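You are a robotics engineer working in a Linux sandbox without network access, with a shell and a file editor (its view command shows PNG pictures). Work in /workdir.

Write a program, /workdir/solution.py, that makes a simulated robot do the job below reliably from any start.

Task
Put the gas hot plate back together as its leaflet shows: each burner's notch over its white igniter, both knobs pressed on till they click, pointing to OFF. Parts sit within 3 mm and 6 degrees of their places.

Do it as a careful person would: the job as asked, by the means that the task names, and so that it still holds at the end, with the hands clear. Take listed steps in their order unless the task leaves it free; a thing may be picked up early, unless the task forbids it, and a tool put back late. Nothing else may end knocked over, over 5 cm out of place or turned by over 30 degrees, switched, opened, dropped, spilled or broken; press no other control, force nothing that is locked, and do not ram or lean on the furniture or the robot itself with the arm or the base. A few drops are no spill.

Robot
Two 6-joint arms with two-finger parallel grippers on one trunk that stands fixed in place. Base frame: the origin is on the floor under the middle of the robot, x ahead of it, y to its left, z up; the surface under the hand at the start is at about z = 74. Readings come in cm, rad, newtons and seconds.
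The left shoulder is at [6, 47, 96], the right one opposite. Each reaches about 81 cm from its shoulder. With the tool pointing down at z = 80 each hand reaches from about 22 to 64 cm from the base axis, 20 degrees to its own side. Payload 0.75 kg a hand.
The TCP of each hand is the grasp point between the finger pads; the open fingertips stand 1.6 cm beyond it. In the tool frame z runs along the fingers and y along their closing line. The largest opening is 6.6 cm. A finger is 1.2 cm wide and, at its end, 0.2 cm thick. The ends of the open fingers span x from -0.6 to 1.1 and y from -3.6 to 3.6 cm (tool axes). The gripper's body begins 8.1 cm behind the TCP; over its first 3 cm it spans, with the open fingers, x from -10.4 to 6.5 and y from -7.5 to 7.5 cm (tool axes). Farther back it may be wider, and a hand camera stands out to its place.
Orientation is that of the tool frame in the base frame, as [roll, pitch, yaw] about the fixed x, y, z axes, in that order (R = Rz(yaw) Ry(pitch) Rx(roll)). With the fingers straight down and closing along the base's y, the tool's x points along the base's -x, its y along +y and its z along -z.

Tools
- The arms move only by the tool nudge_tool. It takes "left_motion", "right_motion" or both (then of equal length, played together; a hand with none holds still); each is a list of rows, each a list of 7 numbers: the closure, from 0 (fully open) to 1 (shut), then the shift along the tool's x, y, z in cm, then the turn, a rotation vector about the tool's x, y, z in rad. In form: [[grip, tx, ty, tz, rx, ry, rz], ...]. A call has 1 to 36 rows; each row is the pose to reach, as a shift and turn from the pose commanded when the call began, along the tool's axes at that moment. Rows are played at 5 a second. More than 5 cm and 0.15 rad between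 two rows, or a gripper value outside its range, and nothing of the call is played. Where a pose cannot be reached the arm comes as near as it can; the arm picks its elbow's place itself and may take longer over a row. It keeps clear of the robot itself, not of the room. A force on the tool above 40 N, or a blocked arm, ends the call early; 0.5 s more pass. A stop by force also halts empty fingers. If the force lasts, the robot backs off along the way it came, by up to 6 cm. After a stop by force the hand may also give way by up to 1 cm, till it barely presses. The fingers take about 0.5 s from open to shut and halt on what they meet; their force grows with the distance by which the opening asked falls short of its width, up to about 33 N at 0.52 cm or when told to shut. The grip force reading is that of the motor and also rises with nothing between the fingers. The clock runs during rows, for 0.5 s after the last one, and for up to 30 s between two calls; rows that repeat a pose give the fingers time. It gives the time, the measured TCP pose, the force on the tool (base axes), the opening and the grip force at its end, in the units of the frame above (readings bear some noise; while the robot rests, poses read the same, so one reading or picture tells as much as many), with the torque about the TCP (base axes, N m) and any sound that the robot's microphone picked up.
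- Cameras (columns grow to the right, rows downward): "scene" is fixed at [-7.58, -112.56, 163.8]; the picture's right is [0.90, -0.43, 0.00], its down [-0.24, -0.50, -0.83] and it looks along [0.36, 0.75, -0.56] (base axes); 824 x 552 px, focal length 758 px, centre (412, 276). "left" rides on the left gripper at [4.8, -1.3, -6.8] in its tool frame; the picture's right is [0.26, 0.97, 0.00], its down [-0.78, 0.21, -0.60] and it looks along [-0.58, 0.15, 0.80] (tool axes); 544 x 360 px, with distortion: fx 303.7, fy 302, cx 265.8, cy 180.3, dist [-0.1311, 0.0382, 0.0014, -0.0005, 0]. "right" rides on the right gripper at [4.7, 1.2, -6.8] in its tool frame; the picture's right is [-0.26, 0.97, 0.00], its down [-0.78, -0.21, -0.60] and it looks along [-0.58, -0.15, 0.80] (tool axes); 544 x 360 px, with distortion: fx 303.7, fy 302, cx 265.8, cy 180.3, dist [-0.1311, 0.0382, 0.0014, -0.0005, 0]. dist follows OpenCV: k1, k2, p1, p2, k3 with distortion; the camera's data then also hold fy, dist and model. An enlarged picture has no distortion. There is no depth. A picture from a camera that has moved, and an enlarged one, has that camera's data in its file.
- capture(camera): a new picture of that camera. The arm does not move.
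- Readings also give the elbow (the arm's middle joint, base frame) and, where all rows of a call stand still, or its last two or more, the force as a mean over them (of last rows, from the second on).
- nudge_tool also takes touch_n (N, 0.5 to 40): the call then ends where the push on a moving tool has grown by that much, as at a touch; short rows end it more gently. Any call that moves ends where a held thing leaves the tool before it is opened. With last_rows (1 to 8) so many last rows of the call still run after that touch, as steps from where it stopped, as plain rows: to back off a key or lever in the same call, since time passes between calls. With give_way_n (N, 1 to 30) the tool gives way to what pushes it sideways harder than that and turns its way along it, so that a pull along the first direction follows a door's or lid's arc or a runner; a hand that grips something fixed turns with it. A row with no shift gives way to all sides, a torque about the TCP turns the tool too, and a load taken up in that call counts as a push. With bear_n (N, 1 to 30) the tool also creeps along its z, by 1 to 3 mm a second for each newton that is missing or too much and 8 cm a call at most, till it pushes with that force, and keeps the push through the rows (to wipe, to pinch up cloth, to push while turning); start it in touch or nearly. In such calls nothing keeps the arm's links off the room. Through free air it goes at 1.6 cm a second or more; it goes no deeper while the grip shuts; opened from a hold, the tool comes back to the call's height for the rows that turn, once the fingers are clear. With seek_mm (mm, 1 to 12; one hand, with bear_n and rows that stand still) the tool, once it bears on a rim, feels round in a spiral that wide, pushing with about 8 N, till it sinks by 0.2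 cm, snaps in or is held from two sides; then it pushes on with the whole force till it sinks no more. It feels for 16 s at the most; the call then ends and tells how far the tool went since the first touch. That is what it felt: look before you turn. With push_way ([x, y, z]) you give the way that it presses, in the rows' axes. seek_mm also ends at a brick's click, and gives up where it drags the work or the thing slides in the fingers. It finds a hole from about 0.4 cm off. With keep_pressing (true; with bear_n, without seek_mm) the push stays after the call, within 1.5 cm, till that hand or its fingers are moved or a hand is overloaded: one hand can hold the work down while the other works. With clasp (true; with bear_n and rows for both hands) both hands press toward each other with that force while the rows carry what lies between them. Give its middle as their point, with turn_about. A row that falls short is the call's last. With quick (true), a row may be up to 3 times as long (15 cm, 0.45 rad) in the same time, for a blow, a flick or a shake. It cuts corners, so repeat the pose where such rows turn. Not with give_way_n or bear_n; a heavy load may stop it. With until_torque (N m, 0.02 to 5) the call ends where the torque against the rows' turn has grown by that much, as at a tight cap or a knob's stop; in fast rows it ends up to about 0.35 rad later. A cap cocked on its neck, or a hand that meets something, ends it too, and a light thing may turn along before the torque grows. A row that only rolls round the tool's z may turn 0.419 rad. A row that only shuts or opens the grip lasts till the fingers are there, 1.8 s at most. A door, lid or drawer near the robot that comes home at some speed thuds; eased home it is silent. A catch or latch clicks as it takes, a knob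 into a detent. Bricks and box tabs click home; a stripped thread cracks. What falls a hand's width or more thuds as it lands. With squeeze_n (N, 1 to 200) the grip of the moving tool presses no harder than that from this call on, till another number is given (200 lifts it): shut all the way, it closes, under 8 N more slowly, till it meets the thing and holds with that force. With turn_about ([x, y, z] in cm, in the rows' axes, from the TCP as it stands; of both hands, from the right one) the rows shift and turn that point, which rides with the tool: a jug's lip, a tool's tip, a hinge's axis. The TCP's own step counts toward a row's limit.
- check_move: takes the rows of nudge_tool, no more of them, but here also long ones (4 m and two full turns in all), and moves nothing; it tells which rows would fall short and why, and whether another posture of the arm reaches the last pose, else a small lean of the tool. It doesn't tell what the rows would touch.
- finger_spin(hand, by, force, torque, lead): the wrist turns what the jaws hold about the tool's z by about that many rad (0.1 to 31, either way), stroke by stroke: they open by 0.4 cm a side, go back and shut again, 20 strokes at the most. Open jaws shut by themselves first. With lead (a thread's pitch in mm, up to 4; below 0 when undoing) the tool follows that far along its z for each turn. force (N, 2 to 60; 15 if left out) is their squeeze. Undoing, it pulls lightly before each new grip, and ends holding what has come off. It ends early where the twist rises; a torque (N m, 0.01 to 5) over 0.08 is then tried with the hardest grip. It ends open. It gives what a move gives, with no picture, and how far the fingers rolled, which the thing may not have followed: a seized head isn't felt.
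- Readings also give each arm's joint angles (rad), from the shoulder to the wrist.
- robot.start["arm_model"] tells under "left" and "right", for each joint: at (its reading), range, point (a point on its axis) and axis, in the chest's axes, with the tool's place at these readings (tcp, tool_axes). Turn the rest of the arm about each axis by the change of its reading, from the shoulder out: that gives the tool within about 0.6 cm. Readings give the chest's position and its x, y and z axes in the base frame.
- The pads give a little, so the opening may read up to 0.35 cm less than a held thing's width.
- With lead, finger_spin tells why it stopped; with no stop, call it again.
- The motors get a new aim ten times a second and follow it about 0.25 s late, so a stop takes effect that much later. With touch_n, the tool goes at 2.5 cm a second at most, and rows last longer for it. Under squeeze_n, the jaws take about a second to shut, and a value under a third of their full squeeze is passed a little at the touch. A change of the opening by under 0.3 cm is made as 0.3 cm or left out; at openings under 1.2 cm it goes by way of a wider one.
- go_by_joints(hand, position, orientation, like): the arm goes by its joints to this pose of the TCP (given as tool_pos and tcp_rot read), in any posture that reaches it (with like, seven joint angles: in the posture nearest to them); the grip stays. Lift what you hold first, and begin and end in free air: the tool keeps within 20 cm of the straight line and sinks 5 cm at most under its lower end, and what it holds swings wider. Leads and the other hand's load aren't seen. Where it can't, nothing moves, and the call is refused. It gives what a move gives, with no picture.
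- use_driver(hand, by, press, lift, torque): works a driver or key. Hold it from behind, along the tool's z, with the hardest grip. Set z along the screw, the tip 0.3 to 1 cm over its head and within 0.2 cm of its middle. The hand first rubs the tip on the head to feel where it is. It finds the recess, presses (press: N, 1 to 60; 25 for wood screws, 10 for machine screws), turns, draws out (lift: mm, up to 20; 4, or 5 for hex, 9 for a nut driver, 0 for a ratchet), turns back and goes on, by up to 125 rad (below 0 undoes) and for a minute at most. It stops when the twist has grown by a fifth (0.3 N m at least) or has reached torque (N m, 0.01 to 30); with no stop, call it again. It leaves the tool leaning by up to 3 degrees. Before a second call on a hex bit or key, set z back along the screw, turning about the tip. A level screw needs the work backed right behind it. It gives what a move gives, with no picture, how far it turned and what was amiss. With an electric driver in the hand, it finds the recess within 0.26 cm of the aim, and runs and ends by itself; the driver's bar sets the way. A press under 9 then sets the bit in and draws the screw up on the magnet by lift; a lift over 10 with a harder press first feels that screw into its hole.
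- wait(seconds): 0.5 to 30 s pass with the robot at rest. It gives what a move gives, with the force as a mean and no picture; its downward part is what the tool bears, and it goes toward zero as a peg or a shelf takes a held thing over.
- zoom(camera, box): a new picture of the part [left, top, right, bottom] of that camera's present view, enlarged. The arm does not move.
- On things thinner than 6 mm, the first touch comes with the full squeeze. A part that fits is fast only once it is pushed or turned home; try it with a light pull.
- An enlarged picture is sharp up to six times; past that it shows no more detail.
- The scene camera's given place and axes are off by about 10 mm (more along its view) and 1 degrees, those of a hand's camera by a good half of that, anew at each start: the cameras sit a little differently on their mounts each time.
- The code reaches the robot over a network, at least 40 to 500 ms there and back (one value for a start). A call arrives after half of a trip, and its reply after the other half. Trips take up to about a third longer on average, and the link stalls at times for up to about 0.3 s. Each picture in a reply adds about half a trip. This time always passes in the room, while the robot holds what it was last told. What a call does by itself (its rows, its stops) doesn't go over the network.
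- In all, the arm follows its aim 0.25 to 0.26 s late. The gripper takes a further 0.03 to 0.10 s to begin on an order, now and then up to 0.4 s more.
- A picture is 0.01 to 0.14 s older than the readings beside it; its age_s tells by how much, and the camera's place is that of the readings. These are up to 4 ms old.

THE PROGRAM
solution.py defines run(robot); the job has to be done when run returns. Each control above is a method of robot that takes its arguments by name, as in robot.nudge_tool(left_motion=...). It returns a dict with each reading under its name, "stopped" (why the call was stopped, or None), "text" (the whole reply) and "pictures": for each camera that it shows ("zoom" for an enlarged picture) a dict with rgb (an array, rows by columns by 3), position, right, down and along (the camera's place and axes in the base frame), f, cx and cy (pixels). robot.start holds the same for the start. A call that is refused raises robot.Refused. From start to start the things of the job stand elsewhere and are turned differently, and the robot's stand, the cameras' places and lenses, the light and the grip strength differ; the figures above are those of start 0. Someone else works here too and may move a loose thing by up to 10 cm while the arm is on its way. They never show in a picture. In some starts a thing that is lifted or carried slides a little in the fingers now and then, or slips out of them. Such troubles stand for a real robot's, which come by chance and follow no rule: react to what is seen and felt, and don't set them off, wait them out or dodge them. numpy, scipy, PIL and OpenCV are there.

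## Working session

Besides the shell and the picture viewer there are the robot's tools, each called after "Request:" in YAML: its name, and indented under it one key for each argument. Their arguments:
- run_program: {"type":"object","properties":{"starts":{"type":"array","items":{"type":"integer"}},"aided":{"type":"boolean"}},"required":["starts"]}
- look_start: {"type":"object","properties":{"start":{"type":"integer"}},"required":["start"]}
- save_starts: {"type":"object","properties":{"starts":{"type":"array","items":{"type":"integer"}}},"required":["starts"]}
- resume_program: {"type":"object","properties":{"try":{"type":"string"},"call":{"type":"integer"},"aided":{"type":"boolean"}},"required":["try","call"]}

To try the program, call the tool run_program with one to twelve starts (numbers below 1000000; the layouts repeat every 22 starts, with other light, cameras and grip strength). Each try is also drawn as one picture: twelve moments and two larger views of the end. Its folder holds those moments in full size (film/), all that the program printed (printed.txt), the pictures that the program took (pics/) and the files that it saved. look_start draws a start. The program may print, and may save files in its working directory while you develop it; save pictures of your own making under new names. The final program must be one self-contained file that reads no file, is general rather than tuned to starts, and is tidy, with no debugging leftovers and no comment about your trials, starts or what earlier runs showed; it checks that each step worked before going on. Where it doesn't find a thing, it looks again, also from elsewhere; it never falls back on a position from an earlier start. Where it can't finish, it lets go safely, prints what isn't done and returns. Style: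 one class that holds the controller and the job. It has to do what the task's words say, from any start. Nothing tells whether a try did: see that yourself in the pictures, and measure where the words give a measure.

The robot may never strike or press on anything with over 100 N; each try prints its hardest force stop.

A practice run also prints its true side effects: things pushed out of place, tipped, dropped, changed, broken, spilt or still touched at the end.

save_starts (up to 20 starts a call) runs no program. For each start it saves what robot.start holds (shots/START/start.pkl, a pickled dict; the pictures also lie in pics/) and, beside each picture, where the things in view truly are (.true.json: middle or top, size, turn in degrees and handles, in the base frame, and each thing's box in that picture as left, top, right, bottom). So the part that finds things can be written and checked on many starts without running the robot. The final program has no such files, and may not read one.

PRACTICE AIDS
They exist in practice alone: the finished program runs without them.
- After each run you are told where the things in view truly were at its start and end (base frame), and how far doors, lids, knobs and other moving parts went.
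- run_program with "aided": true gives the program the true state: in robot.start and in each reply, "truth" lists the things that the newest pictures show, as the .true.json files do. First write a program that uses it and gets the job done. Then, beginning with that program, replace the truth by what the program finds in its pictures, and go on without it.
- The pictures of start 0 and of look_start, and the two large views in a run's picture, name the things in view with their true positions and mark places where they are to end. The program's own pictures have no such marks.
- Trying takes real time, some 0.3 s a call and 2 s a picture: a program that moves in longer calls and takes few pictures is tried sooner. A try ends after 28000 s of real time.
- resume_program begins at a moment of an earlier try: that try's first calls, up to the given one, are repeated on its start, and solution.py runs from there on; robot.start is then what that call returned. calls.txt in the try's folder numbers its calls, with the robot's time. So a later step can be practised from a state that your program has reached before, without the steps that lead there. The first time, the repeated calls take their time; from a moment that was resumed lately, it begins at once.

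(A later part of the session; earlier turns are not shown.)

```bash
cd /workdir; cat src/b_shapes.py
```

```text
# ---------------------------------------------------------------- solid models

GROUND, RED, BLACK, STEEL, BRASS, WHITE, MIRROR, HOLE, WOOD = range(9)


def contrast_table():
    """For two materials, the mix of red, green and blue in which the first is the brighter."""
    table = np.zeros((9, 9, 3))
    for first, second, mix in (
            (RED, GROUND, (0.8, -1.3, 0)), (RED, BLACK, (1, -0.4, 0)), (RED, STEEL, (0.6, -0.7, -0.5)),
            (RED, WHITE, (0, -0.5, -0.5)), (RED, BRASS, (0.5, -1.5, 1)),
            (BLACK, GROUND, (-0.4, -0.4, -0.2)), (BLACK, STEEL, (-0.4, -0.4, -0.2)),
            (BLACK, BRASS, (-0.8, -0.4, 0)), (BLACK, WHITE, (-0.3, -0.3, -0.3)),
            (BRASS, GROUND, (0.3, 0.3, -1.3)), (BRASS, HOLE, (0.5, 0.3, -1.3)), (BRASS, STEEL, (0.5, 0.2, -1)),
            (STEEL, GROUND, (-1, 0, 1.4)), (STEEL, MIRROR, (-1, 0, 1.4))):
        table[first, second], table[second, first] = mix, np.negative(mix)
    return table


CONTRAST = contrast_table()


def tube(inner, outer, low, high, material, at=(0, 0), wall=None, rounding=0.0):
    return (*at, inner, outer - rounding, low + rounding, high - rounding,
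            material, material if wall is None else wall, rounding)


def block(xs, ys, zs, material, rounding=0.0):
    limits = np.sort([xs, ys, zs]) + [rounding, -rounding]
    return (*limits.ravel(), material, rounding)


def solid(tubes=(), blocks=(), step=0.2, roughness=0.0):
    """A model of upright tubes and blocks, with points along its edges.

    Rounded pieces are kept as their sharp cores; the hull has them at full size.
    """
    tubes, blocks = np.reshape(tubes, (-1, 9)), np.reshape(blocks, (-1, 8))
    edges = []
    for x, y, inner, outer, low, high, _, _, rounding in tubes:
        for radius, z in zip(*grid([r for r in (inner, outer) if r], [low, high] if high - low > 0.05 else [high])):
            points = ring(radius, z, int(np.clip(6.3 * radius / step, 12, 110)))
            edges.append(np.c_[points + [x, y, 0], unit(np.cross([0, 0, 1], points)), np.full(len(points), rounding)])
    for *limits, _, rounding in blocks:
        limits = np.reshape(limits, (3, 2))
        flat = limits[Z, 1] - limits[Z, 0] < 0.05
        for axis in (X, Y) if flat else (X, Y, Z):
            values = [limits[X], limits[Y], limits[Z, 1:] if flat else limits[Z]]
            count = int(np.clip((limits[axis, 1] - limits[axis, 0]) / step, 1, 40))
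            values[axis] = np.linspace(*limits[axis], 2 * count + 1)[1::2]
            points = np.c_[tuple(grid(*values))]
            edges.append(np.c_[points, np.tile([*np.eye(3)[axis], rounding], (len(points), 1))])
    hull = Record(tubes=tubes + tubes[:, -1:] * [0, 0, 0, 1, -1, 1, 0, 0, 0],
                  blocks=blocks + blocks[:, -1:] * [-1, 1, -1, 1, -1, 1, 0, 0])
    return Record(tubes=tubes, blocks=blocks, hull=hull, edges=np.vstack(edges), roughness=roughness)


def cast(shape, eye, rays):
    """How far along each ray from the eye the shape is met, and its material there."""
    rays = np.where(np.abs(rays) < 1e-9, 1e-9, rays)
    dx, dy, dz = rays.T[..., None]
    x, y, inner, outer, low, high, material, wall, _ = shape.tubes.T
    x, y, flat = x - eye[X], y - eye[Y], dx * dx + dy * dy
    middle, aside = (dx * x + dy * y) / flat, (dx * y - dy * x) ** 2 / flat
    outside, bore = (np.sqrt(np.maximum(r * r - aside, 0) / flat) for r in (outer, inner))
    first, last = np.sort([(low - eye[Z]) / dz, (high - eye[Z]) / dz], axis=0)
    near = np.maximum(first, middle - outside)
    materials = np.where(near > first, wall, material)
    in_bore = np.abs(near - middle) < bore
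    near, materials = np.where(in_bore, middle + bore, near), np.where(in_bore, material, materials)
    depths = np.where((near < np.minimum(last, middle + outside)) & (near > 0), near, np.inf)

    near, far = 0, np.inf
    for axis in (X, Y, Z):
        a, b = (shape.blocks[:, 2 * axis + k] - eye[axis] for k in (0, 1))
        a, b = a / rays[:, axis, None], b / rays[:, axis, None]
        near, far = np.maximum(near, np.minimum(a, b)), np.minimum(far, np.maximum(a, b))
    depths = np.hstack([depths, np.where(near < far, near, np.inf)])
    materials = np.hstack([materials, np.broadcast_to(shape.blocks[:, 6], near.shape)])
    nearest = np.arange(len(rays)), depths.argmin(1)
    return depths[nearest], np.where(np.isfinite(depths[nearest]), materials[nearest], GROUND).astype(int)


# The plate's frame lies in the middle of its top, x from the knobs toward the burners.
PLATE_HEIGHT = 5.6
BURNER_X, KNOB_X, SEAT_Y, FOOT = 2.8, -8.3, 9.5, 6.6
LETTER_STROKES = (
    (-0.50, 0.60, 3.57, 3.85), (-0.50, 0.60, 2.88, 3.16), (-0.06, 0.19, 2.98, 3.72), (-0.50, 0.60, 2.45, 2.73),
    (-0.38, 0.48, -2.57, -2.33), (-0.38, -0.17, -2.99, -2.38),
    (2.56, 3.48, 0.01, 0.25), (3.28, 3.48, -0.46, 0.12), (2.88, 3.09, -0.44, 0.12),
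    (2.56, 3.48, -0.78, -0.54), (3.28, 3.48, -1.25, -0.68), (2.88, 3.09, -1.23, -0.68))


def plate_shape():
    tubes, blocks = [], [block((-10.97, 10.97), (-18.97, 18.97), (-4.5, 0), RED, 0.91)]
    for y, peg, igniter in ((SEAT_Y, 1.0, 2.35), (-SEAT_Y, 0.71, 1.75)):
        tubes += [tube(0, 0.79, 0, 0.445, BLACK, (BURNER_X + i, y + j))
                  for i in (FOOT, -FOOT) for j in (FOOT, -FOOT)]
        tubes += [tube(0, 2.865, 0.29, 0.59, STEEL, (BURNER_X, y)),
                  tube(0, 2.95, 0, 0.25, STEEL, (BURNER_X, y)),
                  tube(0, peg, 0.3, 1.55, BRASS, (BURNER_X, y), rounding=0.2),
                  tube(0, 0.2, 0.4, 2.1, WHITE, (BURNER_X - igniter, y), rounding=0.08),
                  tube(0, 0.7, 0.03, 0.05, STEEL, (KNOB_X, y)),
                  tube(0, 0.28, 0, 1.2, BRASS, (KNOB_X, y), rounding=0.08),
                  tube(0.25, 0.485, 0, 0.02, WHITE, (KNOB_X + 3.02, y + 0.815)),
                  tube(0.23, 0.455, 0, 0.02, WHITE, (KNOB_X + 0.05, y - 3.465))]
        blocks += [block((KNOB_X + x0, KNOB_X + x1), (y + y0, y + y1), (0, 0.02), WHITE)
                   for x0, x1, y0, y1 in LETTER_STROKES]
    return solid(tubes, blocks, 0.25)


PLATE = plate_shape()
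PLATE_BODY = solid(blocks=[block((-11, 11), (-19, 19), (-4.5, 0), RED)], step=10)

TABLE_Z, BOARD_THICKNESS, TABLE_BEFORE_BOARD = 74.0, 1.2, 2.5
BOARD_HALF = np.array([17.5, 44.0])
BOARD = solid(blocks=[block(*np.outer(BOARD_HALF, [-1, 1]), (-BOARD_THICKNESS, 0), WOOD)], step=10)


# A part's frame lies in the middle of its underside, x toward a knob's mark or a burner's notch.
def grip(holds, depth, width, opening, cost=0.0, most_lean=46):
    """Tool poses at every lean for holds whose y is the closing line; the fingertips go so deep below them."""
    index, lean = grid(np.arange(len(holds)), DEG * np.arange(-20, most_lean + 1, 3))
    beyond = (depth - 0.55 * np.abs(np.sin(lean))) / np.cos(lean)
    hands = holds[index] @ hand_pose(0, lean) @ shift(-PAD_X, 0, beyond - TIP_Z)
    costs = np.broadcast_to(cost, len(holds))[index] + ((lean - 10 * DEG) / (28 * DEG)) ** 2
    return Record(hands=hands, costs=costs, width=width, opening=min(opening, FULL_OPENING),
                  low=holds[0, Z, 3] - depth)


# Of a kind of part: turns is its symmetry, entry the depth of its seat, tips how far it may go in tipped.
AROUND = DEG * np.arange(0, 360, 5)


def knob_kind():
    shape = solid([tube(0, 1.7, 0, 1.2, BLACK)],
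                  [block((-1.65, 1.65), (-0.6, 0.6), (1.2, 2.7), BLACK, 0.3),
                   block((0.29, 1.47), (-0.14, 0.14), (2.69, 2.71), WHITE)], 0.12)
    by_ridge = grip(shift(0, 0, 2.1) @ turn(Z, [0, np.pi]), 0.7, 1.2, 3.0)
    by_skirt = grip(shift(0, 0, 0.9) @ turn(Z, AROUND[::2]), 0.7, 3.4, 5.0, 2.0)
    return Record(name="knob", shape=shape, radius=1.7, height=2.7, turns=1, material=BLACK,
                  seat=shift(KNOB_X, 0, 0.15), entry=1.1, tips=[0], grips=[by_ridge, by_skirt])


def pan_kind():
    shape = solid([tube(5.85, 6.0, 0.2, 1.48, STEEL, wall=MIRROR), tube(3.12, 5.9, 0.1, 0.2, STEEL, wall=MIRROR)])
    around, sign = grid(AROUND[::2], [1, -1])
    wall = turn(Z, around) @ shift(5.76, 0, 1.0) @ turn(Y, 14 * DEG) @ turn(Z, sign * np.pi / 2)
    return Record(name="drip pan", shape=shape, radius=6.0, height=1.5, turns=36, material=STEEL,
                  seat=shift(BURNER_X, 0, 0), entry=2.1, tips=[0], grips=[grip(wall, 0.6, 0.2, 1.6)])


def burner_kind(name, radius, bore):
    shape = solid([tube(0, radius, 0.06, 1.25, BRASS), tube(0, bore, 1.25, 1.26, HOLE),
                   tube(radius - 0.95, radius - 0.07, 1.25, 1.98, BRASS)],
                  [block((radius - 0.84, radius + 0.1), (-0.36, 0.36), (1.98, 1.99), HOLE)], 0.1, 0.05)
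    beside_notch = shift(0, 0, 1.3) @ turn(Z, AROUND[np.abs(np.cos(AROUND)) > np.sin(1.15 / radius)])
    return Record(name=name, shape=shape, radius=radius, height=2.0, turns=1, material=BRASS,
                  seat=shift(BURNER_X, 0, 0.6) @ turn(Z, np.pi), entry=1.5, tips=[0, 3 * DEG, 6 * DEG],
                  grips=[grip(beside_notch, 0.8, 2 * radius, 2 * radius + 1.6)])


def cap_kind(name, radius):
    shape = solid([tube(0, radius, 0.5, 1.02, BLACK, rounding=0.08), tube(0, radius - 1.2, 0, 0.5, BLACK)], step=0.15)
    return Record(name=name, shape=shape, radius=radius, height=1.2, turns=24, material=BLACK,
                  seat=shift(BURNER_X, 0, 2.0), entry=0.5, tips=[0, 3 * DEG, 6 * DEG],
                  grips=[grip(shift(0, 0, 0.8) @ turn(Z, AROUND[::2]), 0.6, 2 * radius, 2 * radius + 1.6)])


def grate_kind():
    tubes = [tube(0, 0.35, 0, 2.1, BLACK, (i, j), rounding=0.15) for i in (FOOT, -FOOT) for j in (FOOT, -FOOT)]
    blocks = []
    for sign in (1, -1):
        for across, along, zs in (((6.2, 7), (-7, 7), (1.97, 2.97)), ((3.4, 7), (-0.35, 0.35), (2.97, 4.17))):
            across = sign * np.array(across)
            blocks += [block(across, along, zs, BLACK, 0.15), block(along, across, zs, BLACK, 0.15)]
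    quarter, back = grid(np.arange(4) * np.pi / 2, [0, np.pi])
    by_spoke = grip(turn(Z, quarter) @ shift(0, 5.2, 4.1) @ turn(Z, back), 0.85, 3.6, 5.2, most_lean=55)
    quarter, along, back = grid(np.arange(4) * np.pi / 2, [-3.8, 3.8], [0, np.pi])
    by_frame = grip(turn(Z, quarter) @ shift(along, FOOT, 2.6) @ turn(Z, back), 0.95, 0.8, 2.4, 25.0)
    return Record(name="grate", shape=solid(tubes, blocks, 0.35), radius=9.9, height=4.2, turns=4, material=BLACK,
                  seat=shift(BURNER_X, 0, 0), entry=0.8, tips=[0], grips=[by_spoke, by_frame])


KNOB, PAN, GRATE = knob_kind(), pan_kind(), grate_kind()
LARGE_BURNER, SMALL_BURNER = burner_kind("large burner", 2.8, 1.125), burner_kind("small burner", 2.2, 0.83)
LARGE_CAP, SMALL_CAP = cap_kind("large cap", 2.9), cap_kind("small cap", 2.3)

KINDS = (GRATE, PAN, LARGE_BURNER, SMALL_BURNER, LARGE_CAP, SMALL_CAP, KNOB)

# The leaflet's steps in their order, each with the y of its seat on the plate.
STEPS = ((KNOB, SEAT_Y), (KNOB, -SEAT_Y), (PAN, SEAT_Y), (PAN, -SEAT_Y),
         (LARGE_BURNER, SEAT_Y), (SMALL_BURNER, -SEAT_Y), (LARGE_CAP, SEAT_Y), (SMALL_CAP, -SEAT_Y),
         (GRATE, SEAT_Y), (GRATE, -SEAT_Y))
```

```bash
cd /workdir; cat src/c_vision.py
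```

```text
# ---------------------------------------------------------------- pictures

def project(lens, points):
    """Pixels of points given in the camera's frame."""
    x, y = np.moveaxis(points[..., :2] / np.maximum(points[..., 2:], 0.1), -1, 0)
    k1, k2, p1, p2, _ = lens.distortion
    r2 = np.minimum(x * x + y * y, 3)
    radial = 1 + k1 * r2 + k2 * r2 * r2
    return np.stack([x * radial + 2 * p1 * x * y + p2 * (r2 + 2 * x * x),
                     y * radial + p1 * (r2 + 2 * y * y) + 2 * p2 * x * y], -1) * lens.focal + lens.centre


def rays_through(lens, pixels):
    """Directions of pixels, in the camera's frame."""
    flat = ((pixels - lens.centre) / lens.focal).reshape(-1, 1, 2)
    flat = cv2.undistortPoints(flat, np.eye(3), lens.distortion)[:, 0]
    return np.c_[flat, np.ones(len(flat))]


def sample(image, pixels):
    pixels = pixels.astype(np.float32)
    return cv2.remap(image, pixels[..., 0], pixels[..., 1], cv2.INTER_LINEAR, borderMode=cv2.BORDER_REPLICATE)


def pixels_of(view, points):
    return project(view.lens, apply(inv(view.pose), points))


def in_sight(view, points):
    """Whether points fall into the picture and not onto the robot's own fingers."""
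    local = apply(inv(view.pose), points)
    column, row = np.moveaxis(np.round(project(view.lens, local)).astype(int), -1, 0)
    rows, columns = view.free.shape
    return view.free[np.clip(row, 0, rows - 1), np.clip(column, 0, columns - 1)] & (local[..., Z] > 2)


def free_of_fingers(size, lens, mount, opening):
    """Mask of the pixels that the fingers leave free, without the picture's border."""
    mask = np.pad(np.zeros((size[0] - 2, size[1] - 2), np.uint8), 1, constant_values=1)
    window = np.float32([[-1.2, -0.8], [1.2, -0.8], [1.2, 0.8], [-1.2, 0.8]])
    for sign in (1, -1):
        root = np.c_[tuple(grid([-2, 2.3], sign * (opening / 2 + np.array([1.1, 8])), [-3.4, -5.5]))]
        for points in (finger_points(opening, sign, [0, 7]), root):
            points = apply(inv(mount), points)
            hull = cv2.convexHull(np.float32(points[:, :2] / np.maximum(points[:, 2:], 0.2)))
            area, corners = cv2.intersectConvexConvex(hull, window)
            if area > 0:
                border = np.linspace(corners[:, 0], np.roll(corners[:, 0], -1, 0), 12, axis=1).reshape(-1, 2)
                cv2.fillPoly(mask, [np.int32(np.round(project(lens, np.c_[border, np.ones(len(border))])))], 1)
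    return cv2.dilate(mask, np.ones((9, 9), np.uint8)) == 0


def outline(shape, pose, view, others):
    """The shape's edge points that show in the view, with their normals and colour contrasts."""
    eye = (inv(pose) @ view.pose)[:3, 3]
    x, y, _, radius, low, high, _, _, rounding = shape.tubes[shape.tubes[:, 5] - shape.tubes[:, 4] > 0.3].T
    bearing = np.arctan2(eye[Y] - y, eye[X] - x)
    spread = np.arccos(np.minimum(radius / np.hypot(eye[X] - x, eye[Y] - y), 1))
    flanks = [np.c_[x + radius * np.cos(angle), y + radius * np.sin(angle), low + (high - low) * share,
                    np.tile([0, 0, 1], (len(x), 1)), rounding]
              for angle in (bearing + spread, bearing - spread) for share in (0.2, 0.4, 0.6, 0.8)]
    edges = np.vstack([shape.edges, *flanks])
    edges = edges[in_sight(view, apply(pose, edges[:, :3]))]
    points, normals = edges[:, :3], unit(np.cross(edges[:, 3:6], edges[:, :3] - eye))
    rays = np.vstack([points + 0.02 * normals, points - 0.02 * normals]) - eye
    depth, material = cast(shape, eye, rays)
    for other, other_pose in others:
        other_depth, other_material = cast(other.hull, (inv(other_pose) @ view.pose)[:3, 3],
                                           rays @ (inv(other_pose) @ pose)[:3, :3].T)
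        depth, material = np.minimum(depth, other_depth), np.where(other_depth < depth, other_material, material)
    depth, material = depth.reshape(2, -1), material.reshape(2, -1)
    mix = CONTRAST[material[0], material[1]]
    seen = mix.any(1) & (np.abs(depth.min(0) - 1) * norm(points - eye, axis=1) < 0.25)
    outward = normals * np.where(depth[0] > depth[1], 1, -1)[:, None]
    points = points + outward * edges[:, 6:]
    rays = (points + 0.02 * outward - eye)[seen]
    seen[seen] = (1 - cast(shape.hull, eye, rays)[0]) * norm(rays, axis=1) < 0.25 + 1.5 * edges[seen, 6]
    return Record(points=points[seen], normals=normals[seen], mix=mix[seen])


def edge_pixels(lens, pose, edges):
    """For a pose in the camera's frame: the edges' pixels and normals, and their slopes by that pose."""
    points, normals = apply(pose, edges.points), edges.normals @ pose[:3, :3].T
    pixels = project(lens, points)
    across = unit(project(lens, points + 0.01 * np.cross(normals, unit(points))) - pixels)[:, ::-1] * [-1, 1]
    across *= np.sign(((project(lens, points + 0.01 * normals) - pixels) * across).sum(1))[:, None]
    slopes = np.stack([((project(lens, points + 1e-3 * pose[:3, axis]) - pixels) * across).sum(1) / 1e-3
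                       for axis in (X, Y, Z)], 1)
    return pixels, across, np.c_[slopes, np.cross(edges.points, slopes)]


def find_edges(image, pixels, across, mix, reach):
    """Offset and strength of the likeliest edge across each pixel, within the reach."""
    steps = np.arange(-reach - 3, reach + 3.01, 0.5)
    lines = pixels[:, None] + steps[:, None] * across[:, None]
    colours = sum(sample(image, lines + k * across[:, None, ::-1] * [-1, 1]) for k in (-1, 0, 1)) / 3
    rise = 2 * gaussian_filter1d(np.einsum("nsc,nc->ns", colours, mix), 1.4, axis=1, order=1)
    before, here, after, steps = rise[:, 5:-7], rise[:, 6:-6], rise[:, 7:-5], steps[6:-6]
    merit = np.where((here > before) & (here >= after) & (here > 2), np.minimum(here, 25 + 0.2 * here), 0)
    best = np.arange(len(pixels)), (merit * np.exp(-(steps / reach) ** 2)).argmax(1)
    fine = (before - after)[best] / np.minimum((before - 2 * here + after)[best], -1e-6)
    return steps[best[1]] + 0.25 * np.clip(fine, -1, 1), np.where(merit[best] > 0, here[best], 0)


def fit_edges(edges_in, pose, views, doubt, reaches, roughness=0.0):
    """Moves a pose until its edges lie on those in the views.

    doubt holds the standard deviations of the pose at the outset, reaches the search widths (cm)
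    of the rounds. The result's score is the share of the edge points that were found.
    """
    prior, guess = np.diag(1 / np.square(doubt)), pose
    for number, reach in enumerate(reaches):
        if number % 2 == 0:
            outlines = [(view, edges_in(view, pose)) for view in views]
        rows = []
        for view, edges in outlines:
            if len(edges.points):
                local = inv(view.pose) @ pose
                scale = view.lens.focal[0] / np.median(apply(local, edges.points)[:, Z])
                width = np.clip((reach + roughness) * scale, 2, 40)
                pixels, across, slopes = edge_pixels(view.lens, local, edges)
                offset, strength = find_edges(view.image, pixels, across, edges.mix, width)
                rows.append(np.c_[slopes, offset, strength, np.tile([width, scale], (len(offset), 1))])
        if sum(map(len, rows)) < 12:
            return Record(pose=guess, score=0.0, count=0, certainty=0 * prior)
        slopes, (offset, strength, width, scale) = np.vstack(rows)[:, :6], np.vstack(rows)[:, 6:].T
        step, home = np.zeros(6), to_vector(inv(pose) @ guess)
        for narrowing in 0.7 ** np.arange(6):
            spread = np.maximum(0.4 * width * narrowing, np.maximum(0.35, (0.015 + 1.5 * roughness) * scale))
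            weight = 0.15 * np.minimum(strength / 15, 1) / (spread + (offset - slopes @ step) ** 2 / spread) ** 2
            certainty = (slopes.T * weight) @ slopes
            step = np.linalg.solve(certainty + prior, (slopes.T * weight) @ offset + prior @ home)
        pose = pose @ from_vector(step)
    found = (np.abs(offset - slopes @ step) < np.maximum(0.9, (0.045 + roughness) * scale)) & (strength > 3)
    return Record(pose=pose, score=found.mean(), count=found.sum(), certainty=certainty)


WIDE, NARROW = (0.8, 0.6, 0.4, 0.25, 0.15, 0.1, 0.08, 0.08), (0.3, 0.2, 0.12, 0.08, 0.08, 0.08)


def fit(shape, pose, views, doubt, reaches=NARROW, others=(), pivot=np.eye(4)):
    """Fits a shape among others; the doubt holds at the pivot, a frame fixed to the shape."""
    def edges_in(view, at):
        edges = outline(shape, at @ inv(pivot), view, others)
        return Record(points=apply(inv(pivot), edges.points), normals=edges.normals @ pivot[:3, :3], mix=edges.mix)

    found = fit_edges(edges_in, pose @ pivot, views, doubt, reaches, shape.roughness)
    found.pose = found.pose @ inv(pivot)
    return found


def slide_onto_edges(shape, pose, view, reach):
    """The pose swung about the camera, by up to reach pixels, to where its outline matches best."""
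    edges = outline(shape, pose, view, ())
    if len(edges.points) < 12:
        return pose
    pixels, across, _ = edge_pixels(view.lens, inv(view.pose) @ pose, edges)
    blurred = cv2.GaussianBlur(view.image, (0, 0), 2)
    slopes = np.dstack([cv2.Sobel(blurred, -1, 1, 0), cv2.Sobel(blurred, -1, 0, 1)]) / 8 * view.free[..., None]
    slopes = np.pad(slopes, ((reach + 40,) * 2, (reach + 40,) * 2, (0, 0)))
    some = slice(None, None, len(pixels) // 250 + 1)
    mixes = np.c_[edges.mix * across[:, :1], edges.mix * across[:, 1:]][some]
    middle, span, tries = pixels.mean(0), 2 * reach + 1, []
    for angle in (0, -0.035, 0.035):
        corners = np.round((pixels[some] - middle) @ turn(Z, angle)[:2, :2].T + middle).astype(int) + 40
        match = sum(np.clip(slopes[y:y + span:2, x:x + span:2] @ mix, 0, 5) for (x, y), mix in zip(corners, mixes))
        row, column = np.unravel_index(match.argmax(), match.shape)
        tries.append((match.max(), angle, 2 * column - reach, 2 * row - reach))
    _, angle, *moved = max(tries)
    old, new = unit(rays_through(view.lens, np.array([middle, middle + moved])))
    swing = from_vector([0, 0, 0, *angle * new]) @ from_vector([0, 0, 0, *np.cross(old, new)])
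    return view.pose @ swing @ inv(view.pose) @ pose


def fit_mount(side, lens, image):
    """The camera's pose on the hand, from a picture of its own wide open fingers."""
    mount, lines = MOUNT[side], []
    for sign in (1, -1):
        tip, back = finger_points(FULL_OPENING - 0.017, sign, [0, 1]).reshape(2, 4, 3)
        for start, run, count in ((tip[0], tip[2] - tip[0], 10), (tip[1], 2.6 * (back[1] - tip[1]), 16),
                                  (tip[2], 3.6 * (back[2] - tip[2]), 16), (tip[0], tip[1] - tip[0], 2)):
            points = start + np.linspace(0, 1, count + 2)[1:-1, None] * run
            normals = unit(np.cross(run, points - mount[:3, 3]))
            outward = np.sign(((points - [0.2, sign * (FULL_OPENING / 2 + 0.3), 0]) * normals).sum(1))
            lines.append(np.c_[points, normals * outward[:, None]])
    lines = np.vstack(lines)
    edges = Record(points=lines[:, :3], normals=lines[:, 3:], mix=np.tile([0.45, 0.35, 0.2], (len(lines), 1)))
    _, across, _ = edge_pixels(lens, inv(mount), edges)
    light = cv2.GaussianBlur(np.log(image @ np.float32(edges.mix[0]) + 10), (0, 0), 2)
    slopes = np.dstack([cv2.Sobel(light, -1, 1, 0), cv2.Sobel(light, -1, 0, 1)]) / 8
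    moves = np.c_[tuple(grid(np.linspace(-1.4, 1.4, 36), np.linspace(-1.4, 1.4, 36), np.linspace(-1.8, 1.8, 25)))]
    pixels = project(lens, apply(inv(mount), edges.points) - moves[:, None])
    match = np.clip((sample(slopes, pixels) * across).sum(-1), -0.02, 0.06).sum(1)
    view = Record(image=image, lens=lens, pose=mount @ shift(*moves[match.argmax()]))
    hand = fit_edges(lambda *_: edges, np.eye(4), [view], [0.4] * 3 + [0.007] * 3, (0.2, 0.15, 0.1, 0.06, 0.06))
    return inv(hand.pose) @ view.pose, hand.score


def face_mark(kind, pose, views):
    """A knob's or burner's pose turned so that x points at its mark or notch, which is its shape's last block."""
    angles = np.arange(720) * DEG / 2
    inner, outer, _, half, z = kind.shape.blocks[-1, :5]
    along, across = np.linspace(inner + 0.12, outer - 0.3, 6), np.linspace(-0.7, 0.7, 6) * half
    lines = [(np.c_[along, np.full(6, sign * half)], [0, sign * 0.06]) for sign in (1, -1)]
    lines.append((np.c_[np.full(6, inner), across], [-0.05, 0]))
    total, seen = np.zeros((3, 720)), np.zeros((3, 720))
    for view in views:
        for k, (line, step) in enumerate(lines):
            points = apply(pose @ turn(Z, angles), np.c_[np.vstack([line + step, line - step]), np.full(12, z)])
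            colours = np.log(sample(view.image, pixels_of(view, points)) + 20)
            visible = in_sight(view, points).all(1)
            total[k] += visible * np.sqrt(norm((colours[:, :6] - colours[:, 6:]).mean(1), axis=1))
            seen[k] += visible
    merit = gaussian_filter1d((total / np.maximum(seen, 1)).sum(0), 2, mode="wrap")
    return pose @ turn(Z, angles[merit.argmax()])
```

```bash
cd /workdir; cat src/d_maps.py
```

```text
# ---------------------------------------------------------------- maps of the table from above

CELL = 0.25
MAP_X, MAP_Y = np.meshgrid(np.arange(10, 100, CELL), np.arange(-80, 80, CELL), indexing="ij")
MAP_POINTS = np.dstack([MAP_X, MAP_Y, 0 * MAP_X])


def cells_of(points):
    return (np.clip((points[..., X] - MAP_X[0, 0]) / CELL + 0.5, 0, MAP_X.shape[0] - 1).astype(int),
            np.clip((points[..., Y] - MAP_Y[0, 0]) / CELL + 0.5, 0, MAP_Y.shape[1] - 1).astype(int))


def distance_from(pose):
    return np.hypot(MAP_X - pose[X, 3], MAP_Y - pose[Y, 3])


def widen(heights, radius):
    size = 2 * round(radius / CELL) + 1
    return cv2.dilate(heights, cv2.getStructuringElement(cv2.MORPH_ELLIPSE, (size, size)))


def beyond_board(board, points):
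    """How far points lie outside the board's edge; below zero on it."""
    return (np.abs(apply(inv(board), points)[..., :2]) - BOARD_HALF).max(-1)


def from_above(view, height, plate=None):
    """The picture laid on the map at that height, and where it shows anything that the plate doesn't hide."""
    points = np.dstack(np.broadcast_arrays(MAP_X, MAP_Y, height))
    seen = in_sight(view, points)
    if plate is not None:
        eye = (inv(plate) @ view.pose)[:3, 3]
        seen[seen] = cast(PLATE_BODY, eye, apply(inv(plate), points[seen]) - eye)[0] > 0.99
    return sample(view.image, pixels_of(view, points)), seen


def mosaic(views, height, plate):
    """Map of the logarithms of red, green and blue, each place mostly from the nearest view; nan where none shows it."""
    total, weights = np.zeros(MAP_X.shape + (3,)), np.zeros(MAP_X.shape + (1,))
    for view in views:
        colours, seen = from_above(view, height, plate)
        weight = (seen * np.exp(-(distance_from(view.pose) / 11) ** 2))[..., None]
        total, weights = total + weight * np.log(colours + 8), weights + weight
    return total / np.where(weights > 1e-9, weights, np.nan)


def heights_of(shape, pose, radius):
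    """Map of the height of a shape's upper side; zero beside it."""
    near = distance_from(pose) < radius
    eye = pose[:3, 3] + [0, 0, 1000]
    rays = np.c_[MAP_X[near], MAP_Y[near], np.full(near.sum(), pose[Z, 3])] - eye
    depth, _ = cast(shape.hull, apply(inv(pose), eye[None])[0], rays @ pose[:3, :3])
    heights = np.zeros(MAP_X.shape, np.float32)
    heights[near] = np.maximum(eye[Z] - 1000 * depth, 0)
    return heights


def best_matches(evidence, shape, material, yaws, least, area=True):
    """Poses in the area at which the evidence for a shape's material stands out from what is beside it, best first."""
    radius = np.ceil(norm(shape.edges[:, :2], axis=1).max() + 2)
    steps = np.arange(-radius, radius + CELL / 2, CELL)
    rays = np.c_[tuple(grid(steps, steps, [-1000]))]
    known, evidence = np.float32(np.isfinite(evidence)), np.float32(np.nan_to_num(evidence))

    def mean_over(patch):
        share = cv2.filter2D(known, -1, patch / patch.sum())
        return cv2.filter2D(evidence, -1, patch / patch.sum()) / np.where(share > 0.4, share, np.nan)

    merit, best_yaw = np.zeros(MAP_X.shape), np.zeros(MAP_X.shape)
    for yaw in yaws:
        inside = cast(shape, np.array([0, 0, 1000]), rays @ turn(Z, yaw)[:3, :3])[1] == material
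        inside = np.float32(inside).reshape(len(steps), -1)
        match = mean_over(inside) - mean_over(widen(inside, 1.5) - widen(inside, 0.25))
        merit, best_yaw = np.fmax(merit, match), np.where(match > merit, yaw, best_yaw)
    peaks = zip(*np.nonzero(area & (merit > least) & (merit == cv2.dilate(merit, np.ones((13, 13))))))
    return [shift(MAP_X[cell], MAP_Y[cell], 0) @ turn(Z, best_yaw[cell])
            for cell in sorted(peaks, key=lambda cell: -merit[cell])]


def find_plate(view, top):
    """The best fit of the plate in one view, given roughly the height of its top."""
    colours, seen = from_above(view, top)
    red, green, blue = np.moveaxis(colours + 1, -1, 0)
    evidence = seen * np.where((red > 1.3 * green) & (red > 1.15 * blue) & (green < 1.25 * blue), 1, -1)
    fits = [Record(score=0, count=0)]
    for spot in best_matches(evidence, PLATE_BODY, RED, DEG * np.arange(0, 180, 4), 0.05)[:3]:
        for flip, rise in zip(*grid([0, np.pi], [0, -1.5, 1.5])):
            pose = slide_onto_edges(PLATE, shift(0, 0, top + rise) @ spot @ turn(Z, flip), view, 40)
            fits.append(fit(PLATE, pose, [view], [3, 3, 3, 0.1, 0.1, 0.2], (1.5, 1.2, *WIDE)))
        if any(result.score > 0.7 and result.count > 200 for result in fits):
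            break
    return max(fits, key=lambda result: result.score * result.count)


def warmth_of(colours, plate):
    """Map of how much more red than blue the colours are, counted from the wood around the plate."""
    warmth, distance = colours[..., 0] - colours[..., 2], distance_from(plate)
    around = warmth[(distance > 20) & (distance < 32) & (np.abs(MAP_X - plate[X, 3] + 6) < 14)]
    return warmth - np.median(around[np.isfinite(around)])


def find_board(views, plate):
    """The pose of the wooden board, by its warm colour against the table's; None if it doesn't show."""
    level = plate[Z, 3] - PLATE_HEIGHT
    evidence = np.nan_to_num(np.clip(warmth_of(mosaic(views, level, plate), plate), -0.5, 0))
    spots = best_matches(evidence, BOARD, WOOD, DEG * np.arange(-8, 9, 1), 0.05, distance_from(plate) < 20)
    return shift(0, 0, level) @ spots[0] if spots else None


def likely_spots(kind, colours, plate, area):
    """Where in the area a mosaic's colours suggest a part of this kind."""
    if kind.material == STEEL:
        evidence, least = -np.minimum(np.abs(warmth_of(colours, plate) + 0.45), 0.4), 0.09
    elif kind.material == BRASS:
        evidence, least = colours[..., 1] - colours[..., 2], 0.3
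    else:
        evidence, least = -colours.max(-1), 0.4
    yaws = DEG * np.arange(0, 90, 4) if kind is GRATE else [0]
    return best_matches(evidence, kind.shape, kind.material, yaws, least, area)


def recognise(kind, spot, height_doubt, views, others):
    """The best fit, in any one view, of a part that lies about at a spot: level, over an edge or fallen over."""
    middle = spot @ shift(0, 0, kind.height / 2)
    rim = apply(middle, ring(kind.radius, 0, 12))
    views = sorted(views, key=lambda view: norm((view.pose - spot)[:3, 3]) - 30 * in_sight(view, rim).mean())
    views = [view for view in views[:2] if in_sight(view, rim).mean() > 0.5]
    over_edge = min(1.2 * BOARD_THICKNESS / kind.radius, 0.6)
    best = Record(score=0)
    for tipping, bar in ((0, 1), (over_edge, 0.85), (1.25 if kind is KNOB else over_edge + 0.22, 0.6)):
        ways = np.arange(4) * np.pi / 2 if tipping else [0]
        yaws = np.arange(8) * np.pi / 4 if kind is KNOB else [yaw_of(spot)]
        for view, way, yaw in product(views if best.score < bar else [], ways, yaws):
            pose = shift(*middle[:3, 3]) @ turn(Z, way) @ turn(Y, tipping) @ turn(Z, yaw - way) @ inv(middle) @ spot
            found = fit(kind.shape, pose, [view], [1, 1, height_doubt, 0.1, 0.1, 0.3], WIDE, others)
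            if kind.material == BRASS and found.score > 0.3:
                pose = face_mark(kind, found.pose, [view])
                found = fit(kind.shape, pose, [view], [0.3, 0.3, 0.2, 0.05, 0.05, 0.1], NARROW, others)
            found.score *= min(found.count / 40, 1) * (1 - 0.05 * tipping)
            best = max(best, found, key=lambda result: result.score)
    return best
```

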